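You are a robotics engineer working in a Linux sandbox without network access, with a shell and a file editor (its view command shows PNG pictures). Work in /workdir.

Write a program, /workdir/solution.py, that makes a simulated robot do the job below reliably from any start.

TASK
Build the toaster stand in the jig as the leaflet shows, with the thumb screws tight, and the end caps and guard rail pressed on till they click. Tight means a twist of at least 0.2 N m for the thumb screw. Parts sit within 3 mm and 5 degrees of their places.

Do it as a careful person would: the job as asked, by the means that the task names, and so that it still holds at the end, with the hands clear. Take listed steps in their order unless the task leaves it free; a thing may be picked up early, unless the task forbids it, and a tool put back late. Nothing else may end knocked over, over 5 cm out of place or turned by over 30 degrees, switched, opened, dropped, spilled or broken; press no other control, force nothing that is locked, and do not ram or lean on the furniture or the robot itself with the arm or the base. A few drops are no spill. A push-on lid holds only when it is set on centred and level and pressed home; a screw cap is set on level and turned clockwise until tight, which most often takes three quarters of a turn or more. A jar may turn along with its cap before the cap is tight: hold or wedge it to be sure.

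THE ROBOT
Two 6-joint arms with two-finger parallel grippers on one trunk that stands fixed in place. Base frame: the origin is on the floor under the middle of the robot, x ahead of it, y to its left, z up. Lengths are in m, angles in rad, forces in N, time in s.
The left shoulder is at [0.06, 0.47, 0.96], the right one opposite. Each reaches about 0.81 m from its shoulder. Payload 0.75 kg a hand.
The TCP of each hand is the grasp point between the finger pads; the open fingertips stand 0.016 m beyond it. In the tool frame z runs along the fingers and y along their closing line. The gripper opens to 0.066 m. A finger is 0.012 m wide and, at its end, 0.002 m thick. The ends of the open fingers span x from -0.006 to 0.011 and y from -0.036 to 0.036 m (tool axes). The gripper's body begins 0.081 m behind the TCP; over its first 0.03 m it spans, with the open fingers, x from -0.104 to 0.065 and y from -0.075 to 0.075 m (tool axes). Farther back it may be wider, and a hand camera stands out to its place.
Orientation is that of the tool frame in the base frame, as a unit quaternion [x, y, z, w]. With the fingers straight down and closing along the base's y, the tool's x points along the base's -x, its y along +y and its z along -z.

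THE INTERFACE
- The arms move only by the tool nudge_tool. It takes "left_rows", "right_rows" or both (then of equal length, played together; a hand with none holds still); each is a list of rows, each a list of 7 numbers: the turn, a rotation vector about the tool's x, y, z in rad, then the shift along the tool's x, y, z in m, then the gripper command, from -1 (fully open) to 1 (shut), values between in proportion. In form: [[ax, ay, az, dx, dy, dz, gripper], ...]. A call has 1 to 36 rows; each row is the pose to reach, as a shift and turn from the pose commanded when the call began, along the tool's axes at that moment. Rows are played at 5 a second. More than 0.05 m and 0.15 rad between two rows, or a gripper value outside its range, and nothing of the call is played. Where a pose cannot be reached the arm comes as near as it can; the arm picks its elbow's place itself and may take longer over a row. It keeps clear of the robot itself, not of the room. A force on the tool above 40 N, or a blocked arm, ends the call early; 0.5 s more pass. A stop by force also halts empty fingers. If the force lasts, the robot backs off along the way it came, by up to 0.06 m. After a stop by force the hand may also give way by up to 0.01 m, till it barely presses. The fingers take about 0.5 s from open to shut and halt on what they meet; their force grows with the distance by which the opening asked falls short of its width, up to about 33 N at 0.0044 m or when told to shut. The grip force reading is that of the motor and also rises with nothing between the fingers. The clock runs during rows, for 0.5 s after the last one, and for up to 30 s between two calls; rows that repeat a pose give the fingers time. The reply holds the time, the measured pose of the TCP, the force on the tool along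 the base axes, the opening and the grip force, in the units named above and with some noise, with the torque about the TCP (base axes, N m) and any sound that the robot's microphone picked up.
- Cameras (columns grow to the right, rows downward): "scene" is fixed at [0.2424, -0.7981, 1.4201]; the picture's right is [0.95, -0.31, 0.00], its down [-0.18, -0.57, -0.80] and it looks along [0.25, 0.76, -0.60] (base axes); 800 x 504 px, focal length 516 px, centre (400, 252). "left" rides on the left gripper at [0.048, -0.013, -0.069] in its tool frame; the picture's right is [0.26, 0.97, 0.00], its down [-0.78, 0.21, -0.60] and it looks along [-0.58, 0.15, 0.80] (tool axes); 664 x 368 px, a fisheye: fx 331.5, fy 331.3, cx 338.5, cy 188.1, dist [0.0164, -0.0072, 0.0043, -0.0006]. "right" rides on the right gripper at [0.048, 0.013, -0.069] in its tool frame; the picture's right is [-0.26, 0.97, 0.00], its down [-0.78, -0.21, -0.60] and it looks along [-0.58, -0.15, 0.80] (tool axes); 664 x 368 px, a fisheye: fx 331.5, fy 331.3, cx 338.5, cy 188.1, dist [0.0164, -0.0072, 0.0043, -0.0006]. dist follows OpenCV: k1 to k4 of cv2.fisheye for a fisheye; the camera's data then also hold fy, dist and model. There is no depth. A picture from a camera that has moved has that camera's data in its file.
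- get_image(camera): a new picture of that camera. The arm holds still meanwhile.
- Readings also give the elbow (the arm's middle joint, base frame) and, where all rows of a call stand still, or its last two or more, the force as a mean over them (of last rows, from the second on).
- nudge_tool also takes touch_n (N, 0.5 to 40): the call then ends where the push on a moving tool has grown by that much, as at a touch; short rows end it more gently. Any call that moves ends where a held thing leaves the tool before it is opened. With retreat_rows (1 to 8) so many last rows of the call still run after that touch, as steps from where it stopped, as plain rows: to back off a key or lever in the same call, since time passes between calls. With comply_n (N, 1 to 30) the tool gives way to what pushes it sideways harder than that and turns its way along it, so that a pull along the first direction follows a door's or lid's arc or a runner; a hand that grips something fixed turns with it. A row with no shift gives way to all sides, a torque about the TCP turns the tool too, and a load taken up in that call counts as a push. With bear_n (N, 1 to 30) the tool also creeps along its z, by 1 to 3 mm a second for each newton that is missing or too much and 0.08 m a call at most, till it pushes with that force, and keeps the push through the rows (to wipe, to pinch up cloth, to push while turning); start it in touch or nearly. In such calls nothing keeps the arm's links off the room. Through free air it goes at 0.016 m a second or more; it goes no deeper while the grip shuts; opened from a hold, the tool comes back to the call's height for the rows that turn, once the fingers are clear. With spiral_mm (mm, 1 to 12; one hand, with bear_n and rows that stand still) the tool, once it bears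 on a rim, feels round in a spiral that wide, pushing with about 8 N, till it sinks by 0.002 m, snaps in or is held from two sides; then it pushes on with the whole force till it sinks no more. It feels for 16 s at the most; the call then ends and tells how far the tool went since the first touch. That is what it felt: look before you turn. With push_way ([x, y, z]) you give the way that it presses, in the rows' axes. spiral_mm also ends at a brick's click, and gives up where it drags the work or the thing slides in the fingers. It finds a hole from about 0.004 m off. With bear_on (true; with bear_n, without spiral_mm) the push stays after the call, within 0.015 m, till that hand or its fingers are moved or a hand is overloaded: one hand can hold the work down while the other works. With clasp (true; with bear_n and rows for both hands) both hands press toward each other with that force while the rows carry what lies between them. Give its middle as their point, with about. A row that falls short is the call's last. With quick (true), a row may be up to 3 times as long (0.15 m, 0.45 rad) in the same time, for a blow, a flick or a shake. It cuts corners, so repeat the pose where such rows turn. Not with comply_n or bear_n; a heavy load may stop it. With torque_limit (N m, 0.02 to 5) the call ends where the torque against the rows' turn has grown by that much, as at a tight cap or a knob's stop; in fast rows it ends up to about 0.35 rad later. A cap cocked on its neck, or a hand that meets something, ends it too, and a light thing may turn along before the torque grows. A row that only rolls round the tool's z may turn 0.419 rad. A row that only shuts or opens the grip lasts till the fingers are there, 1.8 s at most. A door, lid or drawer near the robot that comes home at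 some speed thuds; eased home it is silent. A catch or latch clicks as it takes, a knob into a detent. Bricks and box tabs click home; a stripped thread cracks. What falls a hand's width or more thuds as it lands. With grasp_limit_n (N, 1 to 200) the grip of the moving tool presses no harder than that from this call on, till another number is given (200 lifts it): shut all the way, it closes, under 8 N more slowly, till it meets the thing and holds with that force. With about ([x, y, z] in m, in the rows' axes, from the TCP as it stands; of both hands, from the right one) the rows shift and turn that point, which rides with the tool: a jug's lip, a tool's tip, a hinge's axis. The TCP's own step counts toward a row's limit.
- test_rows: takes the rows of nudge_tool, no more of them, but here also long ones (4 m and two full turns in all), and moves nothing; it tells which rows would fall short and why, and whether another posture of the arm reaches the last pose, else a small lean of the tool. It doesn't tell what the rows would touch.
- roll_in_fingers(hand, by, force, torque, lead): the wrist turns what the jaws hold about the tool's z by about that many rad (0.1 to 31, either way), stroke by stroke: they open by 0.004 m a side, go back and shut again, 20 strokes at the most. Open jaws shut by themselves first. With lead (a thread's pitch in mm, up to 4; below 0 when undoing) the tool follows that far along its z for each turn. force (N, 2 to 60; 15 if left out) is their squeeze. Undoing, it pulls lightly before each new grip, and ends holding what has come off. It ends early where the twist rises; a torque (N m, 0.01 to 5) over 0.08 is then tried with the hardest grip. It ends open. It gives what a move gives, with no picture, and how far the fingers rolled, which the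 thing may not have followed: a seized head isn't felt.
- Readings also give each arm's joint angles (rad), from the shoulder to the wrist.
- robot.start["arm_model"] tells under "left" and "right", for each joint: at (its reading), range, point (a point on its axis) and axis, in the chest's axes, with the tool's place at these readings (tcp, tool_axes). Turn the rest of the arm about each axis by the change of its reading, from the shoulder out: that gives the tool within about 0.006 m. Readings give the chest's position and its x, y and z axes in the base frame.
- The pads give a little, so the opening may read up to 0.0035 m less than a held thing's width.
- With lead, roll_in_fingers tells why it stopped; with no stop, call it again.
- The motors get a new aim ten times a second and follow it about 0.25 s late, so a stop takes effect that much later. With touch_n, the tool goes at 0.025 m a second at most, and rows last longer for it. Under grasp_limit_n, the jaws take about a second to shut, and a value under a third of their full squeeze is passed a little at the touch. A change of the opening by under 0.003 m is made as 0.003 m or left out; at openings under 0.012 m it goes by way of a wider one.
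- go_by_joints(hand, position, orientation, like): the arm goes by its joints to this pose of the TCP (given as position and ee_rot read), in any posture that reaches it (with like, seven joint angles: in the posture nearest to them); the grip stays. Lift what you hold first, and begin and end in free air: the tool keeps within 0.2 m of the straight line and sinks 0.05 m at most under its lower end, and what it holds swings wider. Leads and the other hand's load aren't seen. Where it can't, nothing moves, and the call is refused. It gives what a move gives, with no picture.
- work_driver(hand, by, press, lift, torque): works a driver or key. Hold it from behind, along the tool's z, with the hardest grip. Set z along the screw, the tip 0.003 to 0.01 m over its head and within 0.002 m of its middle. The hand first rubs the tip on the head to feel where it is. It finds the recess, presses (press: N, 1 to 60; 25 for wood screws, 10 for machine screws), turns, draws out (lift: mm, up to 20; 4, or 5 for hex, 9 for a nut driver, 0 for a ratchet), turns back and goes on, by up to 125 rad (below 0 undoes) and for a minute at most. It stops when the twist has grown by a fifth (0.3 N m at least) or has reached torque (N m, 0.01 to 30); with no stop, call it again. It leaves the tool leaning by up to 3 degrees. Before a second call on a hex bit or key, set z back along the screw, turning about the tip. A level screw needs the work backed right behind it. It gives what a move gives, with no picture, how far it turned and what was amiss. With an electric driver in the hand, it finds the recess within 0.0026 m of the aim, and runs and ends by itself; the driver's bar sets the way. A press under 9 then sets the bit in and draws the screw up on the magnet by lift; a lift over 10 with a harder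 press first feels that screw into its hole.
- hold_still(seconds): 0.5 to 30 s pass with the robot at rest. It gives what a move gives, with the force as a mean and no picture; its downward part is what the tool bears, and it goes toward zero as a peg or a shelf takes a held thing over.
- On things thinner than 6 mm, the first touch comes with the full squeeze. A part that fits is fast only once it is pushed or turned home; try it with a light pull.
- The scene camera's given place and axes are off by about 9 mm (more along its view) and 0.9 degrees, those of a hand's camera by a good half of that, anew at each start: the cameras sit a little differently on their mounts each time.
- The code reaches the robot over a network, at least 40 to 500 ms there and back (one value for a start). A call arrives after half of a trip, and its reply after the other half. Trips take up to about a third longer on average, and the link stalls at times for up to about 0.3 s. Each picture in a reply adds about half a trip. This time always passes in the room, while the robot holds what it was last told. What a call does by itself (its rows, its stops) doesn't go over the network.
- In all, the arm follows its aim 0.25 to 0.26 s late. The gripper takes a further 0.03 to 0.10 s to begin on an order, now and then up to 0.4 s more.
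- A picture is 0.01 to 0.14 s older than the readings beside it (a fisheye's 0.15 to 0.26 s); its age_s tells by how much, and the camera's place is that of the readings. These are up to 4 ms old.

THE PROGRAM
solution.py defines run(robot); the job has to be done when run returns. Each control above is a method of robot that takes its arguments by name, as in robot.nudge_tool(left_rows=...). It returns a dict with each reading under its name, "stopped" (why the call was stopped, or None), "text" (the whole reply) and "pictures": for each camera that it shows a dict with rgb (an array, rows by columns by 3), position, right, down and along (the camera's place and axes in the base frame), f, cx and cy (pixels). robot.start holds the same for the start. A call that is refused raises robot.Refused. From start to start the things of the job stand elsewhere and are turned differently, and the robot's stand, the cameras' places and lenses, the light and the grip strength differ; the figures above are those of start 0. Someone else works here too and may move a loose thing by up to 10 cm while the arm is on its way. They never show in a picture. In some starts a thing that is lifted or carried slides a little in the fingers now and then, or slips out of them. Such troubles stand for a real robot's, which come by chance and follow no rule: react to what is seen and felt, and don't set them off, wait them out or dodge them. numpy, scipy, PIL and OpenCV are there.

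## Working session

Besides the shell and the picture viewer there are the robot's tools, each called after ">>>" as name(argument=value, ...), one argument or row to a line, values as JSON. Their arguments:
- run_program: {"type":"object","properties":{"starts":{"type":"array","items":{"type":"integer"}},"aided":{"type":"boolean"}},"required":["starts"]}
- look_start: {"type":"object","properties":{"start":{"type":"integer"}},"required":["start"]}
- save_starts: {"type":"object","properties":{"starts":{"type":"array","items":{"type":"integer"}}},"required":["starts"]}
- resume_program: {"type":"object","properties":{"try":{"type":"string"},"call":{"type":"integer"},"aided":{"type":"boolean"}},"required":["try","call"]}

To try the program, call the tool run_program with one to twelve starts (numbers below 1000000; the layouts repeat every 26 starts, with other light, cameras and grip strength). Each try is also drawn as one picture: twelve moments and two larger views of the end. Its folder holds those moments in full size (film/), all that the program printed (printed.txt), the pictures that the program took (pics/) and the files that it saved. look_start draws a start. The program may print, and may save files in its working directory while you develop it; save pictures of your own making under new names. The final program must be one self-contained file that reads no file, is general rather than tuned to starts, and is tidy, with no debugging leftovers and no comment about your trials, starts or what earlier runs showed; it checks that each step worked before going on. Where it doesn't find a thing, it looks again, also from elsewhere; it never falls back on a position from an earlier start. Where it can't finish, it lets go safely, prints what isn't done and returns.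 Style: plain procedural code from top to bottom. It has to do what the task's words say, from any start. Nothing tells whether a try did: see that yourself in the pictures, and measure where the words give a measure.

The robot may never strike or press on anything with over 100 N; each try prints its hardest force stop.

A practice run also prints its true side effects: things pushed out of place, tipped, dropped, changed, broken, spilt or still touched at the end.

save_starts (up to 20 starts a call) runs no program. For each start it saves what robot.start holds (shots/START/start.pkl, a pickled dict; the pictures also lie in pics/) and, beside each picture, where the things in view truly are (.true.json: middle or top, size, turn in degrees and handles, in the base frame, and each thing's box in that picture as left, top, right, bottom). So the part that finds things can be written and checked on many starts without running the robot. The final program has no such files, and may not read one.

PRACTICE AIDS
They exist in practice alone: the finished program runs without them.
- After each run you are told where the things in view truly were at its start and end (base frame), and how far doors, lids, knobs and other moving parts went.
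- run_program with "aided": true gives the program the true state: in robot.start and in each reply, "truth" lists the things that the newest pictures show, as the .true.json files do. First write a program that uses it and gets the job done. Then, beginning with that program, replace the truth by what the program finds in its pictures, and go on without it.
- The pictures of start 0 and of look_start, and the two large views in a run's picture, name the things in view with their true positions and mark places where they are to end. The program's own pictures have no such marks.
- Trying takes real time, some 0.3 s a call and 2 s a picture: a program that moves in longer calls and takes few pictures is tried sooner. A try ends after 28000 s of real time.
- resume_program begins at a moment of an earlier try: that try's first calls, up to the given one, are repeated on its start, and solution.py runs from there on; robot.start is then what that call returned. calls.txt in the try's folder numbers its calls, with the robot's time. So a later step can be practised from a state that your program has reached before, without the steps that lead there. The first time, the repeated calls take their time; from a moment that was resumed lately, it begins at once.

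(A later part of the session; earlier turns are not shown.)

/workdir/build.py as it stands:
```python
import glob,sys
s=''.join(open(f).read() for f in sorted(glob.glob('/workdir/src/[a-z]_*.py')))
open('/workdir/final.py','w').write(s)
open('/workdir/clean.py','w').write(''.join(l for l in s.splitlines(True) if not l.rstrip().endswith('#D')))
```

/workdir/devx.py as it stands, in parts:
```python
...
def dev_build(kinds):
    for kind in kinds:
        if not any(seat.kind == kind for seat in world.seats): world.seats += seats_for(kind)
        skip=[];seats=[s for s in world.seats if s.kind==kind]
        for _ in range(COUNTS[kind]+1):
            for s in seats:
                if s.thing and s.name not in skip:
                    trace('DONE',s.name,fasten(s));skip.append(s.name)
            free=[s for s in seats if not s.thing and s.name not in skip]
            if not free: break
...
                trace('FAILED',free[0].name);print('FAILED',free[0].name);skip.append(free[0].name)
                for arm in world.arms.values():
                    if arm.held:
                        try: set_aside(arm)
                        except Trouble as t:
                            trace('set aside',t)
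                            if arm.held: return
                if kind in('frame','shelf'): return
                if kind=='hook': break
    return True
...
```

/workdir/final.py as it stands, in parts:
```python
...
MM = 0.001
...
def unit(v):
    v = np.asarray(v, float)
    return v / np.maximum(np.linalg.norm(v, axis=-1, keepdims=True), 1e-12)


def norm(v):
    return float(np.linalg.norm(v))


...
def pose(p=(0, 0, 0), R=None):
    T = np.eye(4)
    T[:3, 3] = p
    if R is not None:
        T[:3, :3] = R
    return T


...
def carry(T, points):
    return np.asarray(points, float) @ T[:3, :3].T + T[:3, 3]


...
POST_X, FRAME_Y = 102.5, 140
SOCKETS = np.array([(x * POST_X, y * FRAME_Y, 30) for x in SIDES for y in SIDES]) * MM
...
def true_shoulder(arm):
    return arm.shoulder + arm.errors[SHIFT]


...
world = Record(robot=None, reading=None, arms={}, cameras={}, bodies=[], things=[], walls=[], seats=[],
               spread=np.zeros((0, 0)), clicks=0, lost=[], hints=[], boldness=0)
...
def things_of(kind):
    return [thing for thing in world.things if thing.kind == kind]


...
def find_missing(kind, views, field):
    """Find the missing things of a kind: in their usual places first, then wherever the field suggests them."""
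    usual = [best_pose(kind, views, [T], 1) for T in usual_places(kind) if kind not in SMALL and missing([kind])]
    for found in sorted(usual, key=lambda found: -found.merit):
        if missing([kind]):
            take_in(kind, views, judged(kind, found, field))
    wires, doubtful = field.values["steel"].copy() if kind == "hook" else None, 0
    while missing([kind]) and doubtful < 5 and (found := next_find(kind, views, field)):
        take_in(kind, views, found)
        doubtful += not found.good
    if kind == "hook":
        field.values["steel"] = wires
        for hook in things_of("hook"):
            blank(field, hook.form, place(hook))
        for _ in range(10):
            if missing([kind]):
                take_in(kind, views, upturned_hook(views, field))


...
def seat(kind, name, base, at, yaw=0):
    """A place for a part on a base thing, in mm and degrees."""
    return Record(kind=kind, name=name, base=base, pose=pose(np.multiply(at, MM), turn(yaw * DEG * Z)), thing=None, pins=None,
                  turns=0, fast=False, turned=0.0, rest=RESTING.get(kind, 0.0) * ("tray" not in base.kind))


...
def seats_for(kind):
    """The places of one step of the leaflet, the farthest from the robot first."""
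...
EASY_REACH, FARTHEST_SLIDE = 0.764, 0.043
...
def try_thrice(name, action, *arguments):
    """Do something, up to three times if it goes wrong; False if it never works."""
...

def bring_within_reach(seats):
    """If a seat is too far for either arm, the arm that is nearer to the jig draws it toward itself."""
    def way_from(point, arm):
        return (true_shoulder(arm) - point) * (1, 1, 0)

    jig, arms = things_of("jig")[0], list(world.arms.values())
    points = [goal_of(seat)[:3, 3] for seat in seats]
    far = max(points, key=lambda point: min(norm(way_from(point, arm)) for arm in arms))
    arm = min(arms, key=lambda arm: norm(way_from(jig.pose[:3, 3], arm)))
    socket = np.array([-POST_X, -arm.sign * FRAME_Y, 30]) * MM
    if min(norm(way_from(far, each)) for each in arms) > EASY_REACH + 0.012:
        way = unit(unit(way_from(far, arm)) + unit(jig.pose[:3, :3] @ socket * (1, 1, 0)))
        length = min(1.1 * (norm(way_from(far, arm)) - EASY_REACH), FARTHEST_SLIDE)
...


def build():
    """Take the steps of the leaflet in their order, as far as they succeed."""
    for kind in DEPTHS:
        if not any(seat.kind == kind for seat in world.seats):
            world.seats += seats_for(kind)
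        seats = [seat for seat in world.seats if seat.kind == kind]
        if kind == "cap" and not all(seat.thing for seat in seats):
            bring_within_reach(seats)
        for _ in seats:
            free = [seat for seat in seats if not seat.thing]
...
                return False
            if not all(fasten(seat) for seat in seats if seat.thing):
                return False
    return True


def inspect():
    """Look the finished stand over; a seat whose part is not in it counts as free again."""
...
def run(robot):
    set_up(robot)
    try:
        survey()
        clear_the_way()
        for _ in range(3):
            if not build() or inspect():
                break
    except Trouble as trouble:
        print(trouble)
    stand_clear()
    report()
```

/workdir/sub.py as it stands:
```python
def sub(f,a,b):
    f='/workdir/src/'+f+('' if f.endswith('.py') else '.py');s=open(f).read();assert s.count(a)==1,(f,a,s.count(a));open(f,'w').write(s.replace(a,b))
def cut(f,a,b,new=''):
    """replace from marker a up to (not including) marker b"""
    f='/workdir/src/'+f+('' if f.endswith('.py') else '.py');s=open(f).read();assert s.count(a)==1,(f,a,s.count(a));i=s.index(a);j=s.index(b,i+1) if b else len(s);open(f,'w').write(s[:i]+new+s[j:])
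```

```bash
cd /workdir && python - <<'EOF'
exec(open('sub.py').read())
cut('z_job','def bring_within_reach(','def build(','''def bring_within_reach(bearable, most):
    """If a post is beyond easy reach by more than is bearable, the nearer arm draws the jig toward itself, at most so far."""
    def way_from(point, arm):
        return (true_shoulder(arm) - point) * (1, 1, 0)

    jig, arms = things_of("jig")[0], list(world.arms.values())
    far = max(carry(jig.pose, SOCKETS), key=lambda point: min(norm(way_from(point, arm)) for arm in arms))
    arm = min(arms, key=lambda arm: norm(way_from(jig.pose[:3, 3], arm)))
    socket = np.array([-POST_X, -arm.sign * FRAME_Y, 30]) * MM
    if min(norm(way_from(far, each)) for each in arms) > EASY_REACH + bearable:
        way = unit(unit(way_from(far, arm)) + unit(jig.pose[:3, :3] @ socket * (1, 1, 0)))
        length = min(1.1 * (norm(way_from(far, arm)) - EASY_REACH), most)
        try_thrice("jig", slide_jig, socket, carry(jig.pose, socket) + length * way)


''')
sub('z_job','''        if not any(seat.kind == kind for seat in world.seats):
            world.seats += seats_for(kind)
        seats = [seat for seat in world.seats if seat.kind == kind]
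        if kind == "cap" and not all(seat.thing for seat in seats):
            bring_within_reach(seats)
''','''        if not any(seat.kind == kind for seat in world.seats):
            world.seats += seats_for(kind)
            if kind == "cap":
                bring_within_reach(0.012, FARTHEST_SLIDE)
        seats = [seat for seat in world.seats if seat.kind == kind]
''')
sub('z_job','''            if not build() or inspect():
''','''            bring_within_reach(0.09, 0.07)
            if build() and inspect():
''')
sub('l_hands','''    for _ in range(10):
        rest, before''','''    for _ in range(14):
        rest, before''')
EOF
python build.py; grep -n "CK cap\|slide" runs/035_start100/log.txt | head -40 | cut -c1-100 | tr '\n' ';'; grep -n "PLAN cap" runs/035_start100/log.txt | cut -c1-150
```

```text
441:819 2777/140 CK slide_jig;447:825 2785/140 slide [-24.0 23.9 -0.0] 0.00 0.02;449:828 2791/141 slide [-21.9 22.8 -0.0] 5.80 0.02;451:831 2798/141 slide [-19.8 22.0 -0.0] 11.6 0.22;453:834 2804/141 slide [-18.3 20.8 -0.0] 17.6 0.38;455:837 2810/142 slide [-16.5 19.9 -0.0] 23.7 0.60;457:840 2816/142 slide [-14.6 18.7 -0.0] 25.0 0.79;459:843 2822/143 slide [-11.8 16.8 -0.0] 25.0 1.12;461:846 2829/143 slide [-10.2 16.1 -0.0] 25.0 1.26;463:849 2835/143 slide [-8.9 15.4 -0.0] 25.0 1.41;465:852 2841/144 slide [-6.1 13.5 -0.0] 25.0 1.57;467:859 2857/144 CK cap;480:870 2880/151 CK cap;498:890 2943/153 CK cap;508:899 2963/159 CK cap;524:917 3031/163 CK cap;541:942 3113/172 CK cap;552:960 3145/179 CK cap;565:975 3182/181 CK cap;575:984 3192/182 CK cap;589:999 3223/183 CK cap;599:1007 3236/186 CK cap;612:1022 3270/187 CK slide_jig;618:1028 3278/188 slide [20.2 -8.8 -0.0] 0.00 3.07;620:1031 3283/188 slide [21.4 -11.6 -0.0] 7.21 2.15;622:1034 3289/189 slide [18.2 -11.6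 -0.0] 12.0 1.45;624:1037 3295/189 slide [18.0 -11.5 -0.0] 19.3 1.45;626:1040 3300/189 slide [15.8 -10.1 -0.0] 24.6 1.27;628:1043 3306/190 slide [13.6 -9.5 -0.0] 25.0 1.03;630:1046 3311/190 slide [12.3 -8.8 -0.0] 25.0 0.85;632:1049 3316/190 slide [6.8 -8.7 -0.0] 25.0 -0.05;634:1052 3322/191 slide [5.9 -7.8 -0.0] 25.0 -0.11;636:1055 3327/191 slide [4.6 -7.6 -0.0] 25.0 -0.30;468:859 2863/150 PLAN cap 16 direct 2.88 r t41 az-90 m9 [ 0 -9 16] -> r t40 az2 m9 [ 0 -9 16] back right end cap 0
481:870 2880/151 PLAN cap 16 direct 2.04 r t39 az-90 m5 [ 0 -9 16] -> r t40 az2 m9 [ 0 -9 16] back right end cap 0
499:890 2948/158 PLAN cap 19 lodge 9.51 r t2 az135 m9 [ 0 11  7] -> r t90 az3 m9 [ 0 11  7] front left end cap 0
509:899 2965/162 PLAN cap 19 lodge 8.53 r t1 az22 m5 [ 0 12  8] -> r t88 az3 m9 [ 0 12  8] front left end cap 0
525:917 3036/168 PLAN cap 19 direct 6.78 l t66 az-31 m9 [ 4  6 14] -> l t65 az-33 m9 [ 4  6 14] back left end cap 0
543:952 3131/178 PLAN cap 30 direct 9.27 l t71 az-92 m5 [ 7 -9 15] -> l t70 az-53 m5 [ 7 -9 15] back left end cap 0
553:960 3146/180 PLAN cap 30 direct 6.50 l t70 az-91 m5 [  6 -10  16] -> l t70 az-53 m5 [  6 -10  16] back left end cap 0
566:975 3182/182 PLAN cap 18 direct 2.28 r t1 az-45 m9 [ 3  0 21] -> r t0 az171 m9 [ 3  0 21] front right end cap 0
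576:984 3192/182 PLAN cap 18 direct 1.80 r t1 az-57 m5 [ 3  0 20] -> r t1 az148 m9 [ 3  0 20] front right end cap 0
590:999 3225/185 PLAN cap 17 direct 3.80 r t51 az-1 m9 [-6  0 19] -> r t50 az92 m9 [-6  0 19] front left end cap 0
600:1007 3236/186 PLAN cap 17 direct 2.09 r t50 az-0 m5 [-5  0 18] -> r t50 az92 m9 [-5  0 18] front left end cap 0
```

```bash
cd /workdir; ls; cat solution.py; python build.py; wc -l src/*.py final.py clean.py; df -h /workdir | tail -1; ls runs | tail -20
```

```text
L.sh
__pycache__
ba0.py
ba1.pkl
ba1.py
ba2.py
build.py
chk.py
clean.py
dev.py
devx.py
e1.py
e2.py
e3.py
e4.py
e5.py
e6.py
fake.py
final.py
fing.pkl
fing.py
fing2.py
geom.py
kin1.py
kin2.py
lg.py
pics
runs
sheet.py
shots
solution.py
src
src_bak1
src_bak2
src_bak3
src_bak4
src_bak5
src_bak6
src_bak7
src_bak8
start0
sub.py
t1.py
t10.py
t11.py
t12.py
t13.py
t14.py
t15.py
t16.py
t17.py
t18.py
t19.py
t2.py
t20.py
t21.py
t3.py
t30.py
t31.py
t32.py
t33.py
t34.py
t35.py
t36.py
t37.py
t38.py
t39.py
t4.py
t40.py
t41.py
t42.py
t43.py
t44.py
t45.py
t46.py
t47.py
t48.py
t49.py
t5.py
t50.py
t51.py
t52.py
t53.py
t54.py
t55.py
t56.py
t57.py
t6.py
t7.py
t8.py
t9.py
tr.py
v
exec(open('/workdir/final.py').read());exec(open('/workdir/devx.py').read())
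def run(robot):
    watchdog(900);resume(Rec(robot),'036_start91',72)
    move_parts('screw', [])
    stand_clear();j=things_of('jig')[0];print(j.pose[:3,3],yaw_of(j.pose)/DEG)
   254 src/a_base.py
   133 src/b_forms.py
   253 src/c_vision.py
   125 src/d_arms.py
   355 src/e_world.py
   218 src/f_plan.py
   156 src/g_move.py
   118 src/h_look.py
   319 src/i_find.py
   378 src/j_grasp.py
    93 src/k_seats.py
   537 src/l_hands.py
   172 src/m_fasten.py
   324 src/z_job.py
  3435 final.py
  3396 clean.py
 10266 total
/dev/vda        252G  6.5G   75G   8% /
034_start93
035_start100
035_start101
035_start102
035_start103
035_start111
035_start90
035_start94
035_start95
035_start96
035_start97
035_start98
035_start99
036_start101
036_start90
036_start91
036_start94
036_start95
036_start98
037_start91
```

```bash
cd /workdir; cat src/z_job.py
```

```text
# ---------------------------------------------------------------- the job

EASY_REACH, FARTHEST_SLIDE = 0.764, 0.043
LARGE = ((("shelf", "frame"), 0.22), (("frame tray", "shelf tray", "small tray"), 0.07), (("brace", "rail"), 0.08))


def first_look():
    """Find the jig in the pictures of the start, or else in new ones; gives it and the pictures."""
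    views = [picture_of(camera, world.robot.start) for camera in ("scene", *HANDS)]
    for view in views[1:]:
        measure_fingers(view)
    world.walls = [(shape([box(700, 0, 450, 900, 0, 1000 * TABLE + 230, "plain")]), np.eye(4))]
    for step in range(4):
        if jig_from(views) is not None:
            jig = add_thing("jig", jig_from(views), size_of((0.02, 0.02, 4), (20, 20, 0.1)))
            for view in views:
                take_sockets(view, jig)
            return jig, views
        for arm in world.arms.values():
            views += views_of(arm, (0.55, -0.15 * step * arm.sign, TABLE), 1, 0.35, 0.5, fit=False)
            park(arm)
        views.append(picture_of("scene"))
    raise Trouble("the jig is not to be seen")


def find_large(jig, views, fresh):
    """Get to know the arms' errors from the jig in fresh pictures, and find the large things in all of them."""
    shown = [take_sockets(view, jig) for view in fresh]
    for view in [fresh[k] for k in np.argsort(shown)[::-1] if shown[k]] + fresh:
        measure_things(view, world.things)
    x, y, _ = jig.pose[:3, 3]
    for kinds, top in LARGE * 2:
        search_in(kinds, views, (0.22, y - 0.62, TABLE + 0.002), (x + 0.17, y + 0.62, TABLE + top), 0.005)


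def find_small(jig, views):
    middle = jig.pose[:3, 3]
    search_in(["small tray"], views, middle + (-0.35, -0.25, 0.002), middle + (-0.06, 0.25, 0.07), 0.005)
    for kinds in (("cap", "screw"), ("hook",)):
        search_in(kinds, views, middle + (-0.33, -0.25, 0.002), middle + (-0.06, 0.25, 0.09), 0.0025)


def survey():
    """Look the table over, first from high above, and find the parts and their trays."""
    jig, _ = first_look()
    J, wide, close = jig.pose.copy(), [], []
    leaflet = (shape([box(300, 0, 140, 260, 0, 330, "plain")]), J)
    world.walls = [leaflet, (shape([box(0, 0, 400, 900, 0, 230, "plain")]), J)]
    park(world.arms["left"])
    for _ in range(3):
        fresh = []
        for arm in reversed(world.arms.values()):
            for spot, count in (((-0.03, 0, 0.02), 2), ((-0.09, -0.36 * arm.sign, 0.06), 3)):
                fresh += views_of(arm, carry(J, spot), count, 0.3, 0.42, wide, 50 * DEG, fit=False)
            park(arm)
        fresh.append(picture_of("scene"))
        wide += fresh
        find_large(jig, wide, fresh)
        if not missing(kind for kinds, _ in LARGE for kind in kinds):
            break
    world.walls = [leaflet, (shape([box(-200, 0, 100, 220, 0, 65, "plain")]), J)]
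    for ahead in (-0.2, -0.14):
        for arm in reversed(world.arms.values()):
            close += views_of(arm, carry(J, (ahead, -0.09 * arm.sign, 0.02)), 3, 0.19, 0.26, close, 55 * DEG)
            park(arm)
        find_small(jig, close + wide[:10])
        if not missing(SMALL):
            break
    world.walls = [leaflet]


def seek_round(kind, spot, count):
    """Look round a spot, on the shelf if that is there and on the table, for the missing things of a kind."""
    known, small, views, walls = len(things_of(kind)), kind in SMALL, [], world.walls
    reach, top, pitch = (0.15, 0.09, 0.0025) if small else (0.32, 0.24, 0.005)
    levels = [place(shelf)[2, 3] + 0.004 for shelf in things_of("shelf")
              if shelf.done and gap_to(np.array([[*spot[:2], place(shelf)[2, 3], 0]]), shelf.form, place(shelf))[0] < 0.01]
    for level in (*levels, TABLE):
        target = np.array([*spot[:2], level + 0.02])
        if not small:
            world.walls = walls + [(shape([box(0, 0, 220, 220, -20, 1000 * np.ptp(FORMS[kind].corners[:, 2]), "plain")]), pose(target))]
        for arm in sorted(world.arms.values(), key=lambda arm: norm(arm.shoulder - target)):
            if len(views) < count and not arm.held:
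                if not other_arm(arm).held:
                    park(other_arm(arm))
                views += views_of(arm, target, count - len(views), *((0.15, 0.25) if small else (0.3, 0.45)), views, 30 * DEG)
        world.walls = walls
        for view in views: snap(view)  #D
        if views:
            search_in([kind], views, target - (reach, reach, 0.018), target + (reach, reach, top), pitch)
        if len(things_of(kind)) > known:
            return True
        count += 3
    return False


def seek(kind, count=31):
    """Look at so many spots for a missing thing: where such things were lost or seemed to be, then all over the table."""
    J, spots = place(things_of("jig")[0]), []
    hints = world.lost[::-1] + sorted(world.hints, key=lambda hint: -hint.merit)
    for hint in (middle_of(FORMS[kind], hint.pose) for hint in hints if hint.kind == kind):
        if len(spots) < 3 and all(norm(hint - spot) > 0.05 for spot in spots):
            spots.append(hint)
    first, world.hints = spots[0] if spots else carry(J, (-0.15, 0, 0)), []
    steps = itertools.product((-0.26, -0.14, 0.04, 0.22), np.arange(-3, 4) * 0.16) if kind in SMALL else [(-0.05, y) for y in (-0.35, 0, 0.35)]
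    spots += sorted((carry(J, (x, y, 0)) for x, y in steps), key=lambda spot: norm((spot - first)[:2]))
    return any(seek_round(kind, spot, 4 if k < 3 else 3) for k, spot in enumerate(spots[:count]))


def mount(plan):
    """Set the held part into a seat and leave it there; it stays for good unless it is only lodged."""
    arm, seat, turns, clicks = plan.last.arm, plan.to.seat, plan.to.turns, world.clicks
    thing = arm.held
    set_in(arm, seat, turns)
    for_good = plan.way == "direct" or seat.kind == "cap" and world.clicks > clicks
    if for_good and seat.kind == "screw":
        start_thread(arm, seat)
    clicked = for_good and seat.kind in ("cap", "rail") and (world.clicks > clicks or press(arm, carry(arm.pose, PADS), (8, 14, 20, 26, 32)))
    if seat.kind == "rail" and not clicked and has_gone_astray(arm, seat, turns):
        lift_off(arm, seat, turns)
        raise Trouble("it has slid off its bushes")
    glide(arm, arm.pose, free=False)
    let_go(arm, arm.width + 2 * plan.last.margin, seat.base)
    seat.fast = clicked
    if clicked:
        set_place(thing, goal_of(seat, turns), slack_of(thing, goal_of(seat, turns), 0.7), seat.base)
    elif not seen_in(arm, thing, seat, turns):
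        raise Trouble("it is not in its seat")
    thing.lodged = True
    if for_good:
        note_seated(thing, seat, turns)


def note_seated(thing, seat, turns):
    seat.thing, seat.turns, seat.fast, thing.done = thing, turns, seat.fast or seat.kind not in RESTING, True
    attach(thing, seat.base)


def lies_astray(thing):
    """Whether a loose part lies where the stand would bar the way to it: by the jig, or behind the small tray's floor."""
    middle = middle_of(thing.form, place(thing))
    if thing.kind == "brace":
        return thing.parent is None and (abs(carry(inverse(things_of("jig")[0].pose), middle)[:2]) < (0.17, 0.205)).all()
    spots = [carry(inverse(tray.pose), middle) / MM for tray in things_of("small tray")]
    return any(x > 88 or x > 55 and abs(y) > 178 for x, y, _ in spots)


def next_move(kind, seats, shunned):
    """The part that is easiest to move on, and the plan for it; a tight plan only if need be."""
    things = [arm.held for arm in world.arms.values() if arm.held]
    things = things or [each for each in things_of(kind) if not each.done and (seats or lies_astray(each))]
    for world.boldness in (0, 0, 1, 2, 2):
        plans = [(plan_for(each, seats, shunned), each) for each in things]
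        if any(plan for plan, _ in plans):
            return min([(plan, each) for plan, each in plans if plan], key=lambda pair: pair[0].cost)
    return None, None


def take_leg(thing, plan):
    if plan.way == "draw":
        draw_forth(thing, plan.first)
    elif plan.way == "rake":
        rake(thing, plan)
    elif not in_hand(thing):
        pick_up(thing, plan.first)
    elif plan.way == "hand over":
        pass_over(thing, plan)
    elif plan.to.seat:
        mount(plan)
    else:
        put_down(plan.first.arm, plan.to.pose, plan.last.margin)


def move_parts(kind, seats):
    """Get one more part into one of these seats, or with no seats all stray parts onto their tray; False if none is seated."""
    shunned, troubles, lost = [], 0, len(world.lost)
    for _ in range(60):
        mark_point(kind)  #D
        plan, holders = None, [arm for arm in world.arms.values() if arm.held]
        try:
            if len(world.lost) > lost and not holders:
                seek_round(kind, middle_of(FORMS[kind], world.lost[-1].pose), 4)
                lost = len(world.lost)
            for thing, goal in itertools.product(things_of(kind), ways_into(seats)):
                if not thing.done and not in_hand(thing) and misfit(goal.seat, place(thing)) < 1:
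                    note_seated(thing, goal.seat, min(ways_into([goal.seat]), key=lambda way: norm(way.pose - place(thing))).turns)
                    return True
            plan, thing = next_move(kind, seats, shunned)
            trace("PLAN", *((thing.name, plan_text(thing, plan), world.boldness) if plan else ["none"]))  #D
            if plan:
                take_leg(thing, plan)
                if thing.done:
                    return True
            elif holders:
                set_aside(holders[0])
                raise Trouble("it cannot be set in as it is held")
            elif missing([kind]) and seek(kind, 31 if seats else 7):
                lost = len(world.lost)
            else:
                break
        except Trouble as trouble:
            print(f"{seats[0].name if len(seats) == 1 else kind}: {trouble}")
            trace("TROUBLE", trouble)  #D
            troubles += 1
            if plan and (not holders or plan.way == "hand over"):
                shunned.append(plan.last if holders else plan.first)
            if troubles > 13:
                break
    return False


def try_thrice(name, action, *arguments):
    """Do something, up to three times if it goes wrong; False if it never works."""
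    for _ in range(3):
        try:
            mark_point(action.__name__)  #D
            action(*arguments)
            return True
        except Trouble as trouble:
            print(f"{name}: {trouble}")
            trace("TROUBLE", trouble)  #D
    return False


def fasten(seat):
    return seat.fast or try_thrice(seat.name, tighten if seat.kind == "screw" else press_on_top, seat)


def draw_shelf():
    if missing(["shelf"]) and not seek("shelf"):
        raise Trouble("it is not to be seen")
    shelf = things_of("shelf")[0]
    for world.boldness in range(3):
        plan = drawing_plan(shelf, [place(shelf), drawn_forth(place(shelf))])
        if plan:
            trace("PLAN", plan_text(shelf, plan), world.boldness)  #D
            return draw_forth(shelf, plan.first)


def clear_the_way():
    """Move what the stand would bar the way to: the shelf is drawn forth, stray parts go back onto their trays."""
    try_thrice("shelf", draw_shelf)
    for kind in ("brace", *SMALL):
        move_parts(kind, [])


def bring_within_reach(bearable, most):
    """If a post is beyond easy reach by more than is bearable, the nearer arm draws the jig toward itself, at most so far."""
    def way_from(point, arm):
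        return (true_shoulder(arm) - point) * (1, 1, 0)

    jig, arms = things_of("jig")[0], list(world.arms.values())
    far = max(carry(jig.pose, SOCKETS), key=lambda point: min(norm(way_from(point, arm)) for arm in arms))
    arm = min(arms, key=lambda arm: norm(way_from(jig.pose[:3, 3], arm)))
    socket = np.array([-POST_X, -arm.sign * FRAME_Y, 30]) * MM
    if min(norm(way_from(far, each)) for each in arms) > EASY_REACH + bearable:
        way = unit(unit(way_from(far, arm)) + unit(jig.pose[:3, :3] @ socket * (1, 1, 0)))
        length = min(1.1 * (norm(way_from(far, arm)) - EASY_REACH), most)
        try_thrice("jig", slide_jig, socket, carry(jig.pose, socket) + length * way)


def build():
    """Take the steps of the leaflet in their order, as far as they succeed."""
    for kind in DEPTHS:
        if not any(seat.kind == kind for seat in world.seats):
            world.seats += seats_for(kind)
            if kind == "cap":
                bring_within_reach(0.012, FARTHEST_SLIDE)
        seats = [seat for seat in world.seats if seat.kind == kind]
        for _ in seats:
            free = [seat for seat in seats if not seat.thing]
            if free and not move_parts(kind, free if kind == "hook" else free[:1]):
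                return False
            if not all(fasten(seat) for seat in seats if seat.thing):
                return False
    return True


def inspect():
    """Look the finished stand over; a seat whose part is not in it counts as free again."""
    shelf, views = mounted("shelf")[0], []
    for arm in world.arms.values():
        views += views_of(arm, carry(place(shelf), (POCKET_X * MM, -0.05 * arm.sign, 0)), 1, 0.2, 0.3, lowest=20 * DEG)
        park(arm)
    for seat in [seat for seat in world.seats if seat.kind == "hook"]:
        thing = seat.thing
        if not any(shows(view, thing) and view.fits[thing.name][0] > 0.68 for view in views):
            arm = min(world.arms.values(), key=lambda arm: norm(arm.shoulder - place(thing)[:3, 3]))
            if not seen_in(arm, thing, seat, seat.turns):
                seat.thing, seat.fast, thing.done = None, False, False
    return all(seat.thing for seat in world.seats)


def stand_clear():
    for arm in world.arms.values():
        try:
            if arm.held:
                set_aside(arm)
            park(arm)
        except Trouble as trouble:
            print(f"{arm.name} hand: {trouble}")


def report():
    undone = [seat.name + (" (not fast)" if seat.thing else "") for seat in world.seats if not (seat.thing and seat.fast)]
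    undone += [f"{kind} step" for kind in DEPTHS if not any(seat.kind == kind for seat in world.seats)]
    print("Not done: " + ", ".join(undone) if undone else "The toaster stand is built.")


def run(robot):
    set_up(robot)
    try:
        survey()
        clear_the_way()
        for _ in range(3):
            bring_within_reach(0.09, 0.07)
            if build() and inspect():
                break
    except Trouble as trouble:
        print(trouble)
    stand_clear()
    report()
```

```bash
cd /workdir; cat devx.py
```

```text
# dev helpers, exec'd after final.py
import pickle,time,sys,json
np.set_printoptions(precision=3,suppress=True,linewidth=200)
class Rec:
    def __init__(s,robot,out='calls.pkl'):
        s.r=robot;s.start=robot.start;s.Refused=robot.Refused;s.f=open(out,'wb');s.n=0;s.truth=robot.start.get('truth');s.put(('start',{},dict(robot.start)))
    def put(s,x): pickle.dump(x,s.f);s.f.flush()
    def __getattr__(s,k):
        def f(**kw):
            s.n+=1;Rec.beat=time.time()
            r=getattr(s.r,k)(**kw);s.put((k,kw,dict(r)));s.last=r;Rec.beat=time.time()
            if r.get('stopped') or 'heard' in r.get('text',''): trace('!!',k,r.get('stopped'),[l for l in r['text'].split('\n') if 'heard' in l])
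            if r.get('truth'): s.truth=r['truth']
            return r
        return f
def load_calls(run):
    f=open(run if run.endswith('pkl') else f'/workdir/runs/{run}/calls.pkl','rb');out=[]
    while True:
        try: out.append(pickle.load(f))
        except EOFError: return out
def notes(r): return [l for l in r['text'].split('\n') if not any(k in l for k in('_position','_ee_rot','force:','_torque','_opening','angles','_elbow','chest','time:','allow'))]
def rz(a): return turn(Z*a*DEG)
def tool(az=0,tilt=0,roll=0): return rz(az)@turn(-Y*tilt*DEG)@np.diag([-1.,1,-1])@rz(-roll)
def truth_things(truth):
    ts=truth['things'] if isinstance(truth,dict) else truth
    return ts
def shots_truth(s):
    out={}
    for c in ('scene','left','right'):
        for t in json.load(open(f'/workdir/shots/{s%26}/pics/000_{c}.true.json'))['things']: out[(t['name'],tuple(t['centre']))]=t
    return sorted(out.values(),key=lambda t:(t['name'],t['centre'][1]))
def init_truth(ts,small=True):
    sp=size_of((.05,.05,.5),(.5,.5,.2));tr=size_of((.05,.05,1),(3,3,.1))
    by=lambda n:[t for t in ts if t['name']==n]
    t=by('assembly jig')[0];jig=add_thing('jig',pose((*t['centre'][:2],.74),rz(t['yaw']%180-90)),size_of((.01,.01,.3),(.3,.3,.05)))
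    fs=sorted(by('side frame'),key=lambda t:-t['centre'][1])
    add_thing('frame tray',pose((*fs[0]['centre'][:2],.74),rz(fs[0]['yaw']-90)),tr)
    for t in fs: add_thing('frame',pose((*t['centre'][:2],.7484),rz(t['yaw']-90))@pose((0,-.009,0)),size_of(.5,(.5,.5,.2)))
    for t in by('cross brace'): add_thing('brace',pose(t['centre'],rz(t['yaw'])),size_of((.3,.3+t['tilt'],.5),.5))
    t=by('steel shelf')[0];add_thing('shelf tray',pose((*t['centre'][:2],.74),rz(t['yaw'])),tr)
    add_thing('shelf',pose((*t['centre'][:2],.7605),rz(t['yaw']+90))@pose((.0065,0,0)),sp)
    for t in by('guard rail'): add_thing('rail',pose((*t['centre'][:2],.7485),rz(t['yaw'])),size_of(1,.5))
    c=by('end cap')+by('thumb screw')
    tray=add_thing('small tray',jig.pose@pose((-.242,0,0)),size_of((.05,.05,3),(10,15,.1)))
    if small:
        for t in by('utensil hook'):
            if t['tilt']<5: add_thing('hook',pose(t['centre'],rz(t['yaw']+90))@pose((.014,0,.015)),size_of(2,1))
        for t in by('thumb screw'):
            if t['tilt']<5: add_thing('screw',pose(t['centre'])@pose((0,0,-.0075)),size_of(1,1))
        for t in by('end cap'):
            if t['tilt']<5: add_thing('cap',pose(t['centre'],rz(t['yaw']+90))@pose((0,0,-.0095)),size_of(1,1))
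    world.walls=[(shape([box(300,0,140,260,0,330,'plain')]),jig.pose.copy())]
def overlay(view,things=None,sc=1.4,hands=False,text=''):
    im=np.ascontiguousarray((255*(view.rgb[:,:,::-1]/255.)**.7).astype(np.uint8));im=cv2.resize(im,None,fx=sc,fy=sc,interpolation=cv2.INTER_CUBIC)
    hul=thing_hulls()
    L=[outline(view,t.form,place(t),hul,view.hulls,5) for t in (things or world.things)]
    if view.camera in world.arms: L+=[outline(view,FINGER_LINES[s],finger_place(world.arms[view.camera],s),spacing=6) for s in SIDES]
    for l in L:
        for u,r in zip(l.pixels,l.rim): cv2.circle(im,(int((u[0]+.5)*sc*4-2),int((u[1]+.5)*sc*4-2)),3,(0,255,0) if r else (0,0,255),-1,cv2.LINE_AA,2)
    if hands:
        for a in world.arms.values():
            if a.name!=view.camera:
                for b in arm_balls(a,true_links(a),a.opening):
                    u=pixels_of(view,b[:3]);d=b[:3]-view.pose[:3,3]
                    if d@view.pose[:3,2]>.02: cv2.circle(im,(int(u[0]*sc),int(u[1]*sc)),int(b[3]/norm(d)*view.focal[0]*sc),(255,128,0),1,cv2.LINE_AA)
    cv2.putText(im,text,(5,20),0,.6,(255,0,255),2)
    return im
def sheet(ims,out='/workdir/v/c.png',cols=2):
    ims=[cv2.resize(i,(int(ims[0].shape[0]*i.shape[1]/i.shape[0]),ims[0].shape[0])) if i.shape!=ims[0].shape else i for i in ims];w=max(i.shape[1] for i in ims)
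    ims=[np.pad(i,((0,0),(0,w-i.shape[1]),(0,0))) for i in ims]
    while len(ims)%cols: ims.append(ims[0]*0)
    cv2.imwrite(out,np.vstack([np.hstack(ims[i:i+cols]) for i in range(0,len(ims),cols)]))
def errs(a):
    e=a.errors;return f'off {e[:6]/DEG} give {e[6:12]/DEG} shift {e[12:15]/MM} drift {e[15:18]/DEG} {e[18:]/MM}'
def which_start():
    import os,re
    return int(re.search(r'start(\d+)',os.getcwd()).group(1))

def watchdog(seconds,idle=900):
    import threading,faulthandler
    t0=time.time()
    def w():
        while True:
            time.sleep(2)
            if time.time()-t0>seconds or time.time()-Rec.beat>idle:
                print('WATCHDOG',time.time()-t0,flush=True);faulthandler.dump_traceback(file=sys.__stderr__);os._exit(3)
    Rec.beat=time.time();threading.Thread(target=w,daemon=True).start()

# ---- logging, snapshots, checkpoints
import os
def _f(x):
    if isinstance(x,(float,np.floating)): return '%.2f'%x if abs(x)<10 else '%.1f'%x
    if isinstance(x,np.ndarray): return '['+' '.join('%.1f'%v for v in x.ravel())+']'
    if isinstance(x,(tuple,list)): return '('+' '.join(map(_f,x))+')'
    return str(x)
T0=time.time();LOG=None
def trace(*a):
    global LOG
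    if LOG is None: LOG=open('log.txt','w')
    r=world.robot;LOG.write('%d %.0f/%.0f %s\n'%(getattr(r,'n',0),time.time()-T0,time.process_time(),' '.join(map(_f,a))));LOG.flush()
def snap(view):
    n=getattr(world.robot,'n',0);os.makedirs('snap',exist_ok=True)
    cv2.imwrite('snap/%d.jpg'%n,overlay(view,text=str(n)),[cv2.IMWRITE_JPEG_QUALITY,88]);return ''
def in_hand_text(arm):
    t=arm.held;G=inverse(t.pose)
    if not hasattr(t,'G0') or t.G0[0] is not arm: t.G0=(arm,t.pose.copy())
    s=step_at(t.G0[1][:3,3],np.array([.003,0,.006]))@step_between(t.G0[1],t.pose);return _f(np.r_[s[:3]/DEG,s[3:]/MM])+' op %.1f'%(arm.opening/MM)
def grip_text(g,P):
    T=P@g.tool;z=T[:3,2];return '%s t%.0f az%.0f m%.0f %s'%(g.arm.name[0],np.arccos(-z[2])/DEG,np.arctan2(z[1],z[0])/DEG,g.margin/MM,np.round(g.tool[:3,3]/MM).astype(int))
def plan_text(th,p):
    return '%s %.2f %s -> %s %s'%(p.way,p.cost,grip_text(p.first,place(th)),grip_text(p.last,p.to.pose),getattr(getattr(p.to,'seat',None),'name',''))
def _forms(): return {**{('F',k):v for k,v in FORMS.items()},('R',):world.robot}
def mark_point(label=''):
    r=world.robot
    if not isinstance(r,Rec): return
    ids={id(v):k for k,v in _forms().items()}
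    class P(pickle.Pickler):
        def persistent_id(s,o): return ids.get(id(o))
    os.makedirs('ck',exist_ok=True);rd=world.reading;world.reading={k:v for k,v in rd.items() if k!='pictures'}
    with open('ck/%d.pkl'%r.n,'wb') as f: P(f).dump(vars(world))
    trace('CK',label)
def resume(robot,run,call):
    fs=_forms();fs[('R',)]=robot
    class U(pickle.Unpickler):
        def persistent_load(s,k): return fs[tuple(k)]
    vars(world).update(U(open(f'/workdir/runs/{run}/ck/{call}.pkl','rb')).load())
    for t in world.things: vars(t).setdefault("moves",0);vars(t).setdefault("combed",0)
    vars(world).setdefault("hints",[])
    if robot is not None: robot.n=call
def DEBUG(kind,e,good): trace('find',kind,'*' if good else '-',middle_of(FORMS[kind],e.pose)*1000,'tilt',np.arccos(e.pose[2,2])/DEG,'fit',e.fit,'hue',e.hue,'n',e.count)

def rd(arm,label=''):
    r=world.reading;n=arm.name
    trace(label,'p',arm.pose[:3,3]*1000,'F',np.array(r.get(n+'_mean force',r[n+'_force'])),'T*10',np.array(r[n+'_wrist_torque'])*10,'op',arm.opening*1000,'ff',r[n+'_finger_force'],'lag',(arm.aim-arm.q)*1000)
def dev_build(kinds):
    for kind in kinds:
        if not any(seat.kind == kind for seat in world.seats): world.seats += seats_for(kind)
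        skip=[];seats=[s for s in world.seats if s.kind==kind]
        for _ in range(COUNTS[kind]+1):
            for s in seats:
                if s.thing and s.name not in skip:
                    trace('DONE',s.name,fasten(s));skip.append(s.name)
            free=[s for s in seats if not s.thing and s.name not in skip]
            if not free: break
            if not move_parts(kind,free if kind=="hook" else free[:1]):
                trace('FAILED',free[0].name);print('FAILED',free[0].name);skip.append(free[0].name)
                for arm in world.arms.values():
                    if arm.held:
                        try: set_aside(arm)
                        except Trouble as t:
                            trace('set aside',t)
                            if arm.held: return
                if kind in('frame','shelf'): return
                if kind=='hook': break
    return True
_CALLS={}
def replay(run,ck,upto,kind=None,fit=True):
    """offline: resume checkpoint, replay readings, gather views (landmarks fitted)"""
    resume(None,run,ck)
    if run not in _CALLS: _CALLS.clear();_CALLS[run]=load_calls(run)
    C=_CALLS[run];views={}
    for i in range(ck+1,upto+1):
        k,kw,r=C[i]
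        if k=='get_image':
            v=picture_of(kw['camera'],r);views[i]=v
            if fit: measure_things(v,[t for t in landmarks() if t.kind!=kind or t.done])
        else: take_reading(r)
    return views
```

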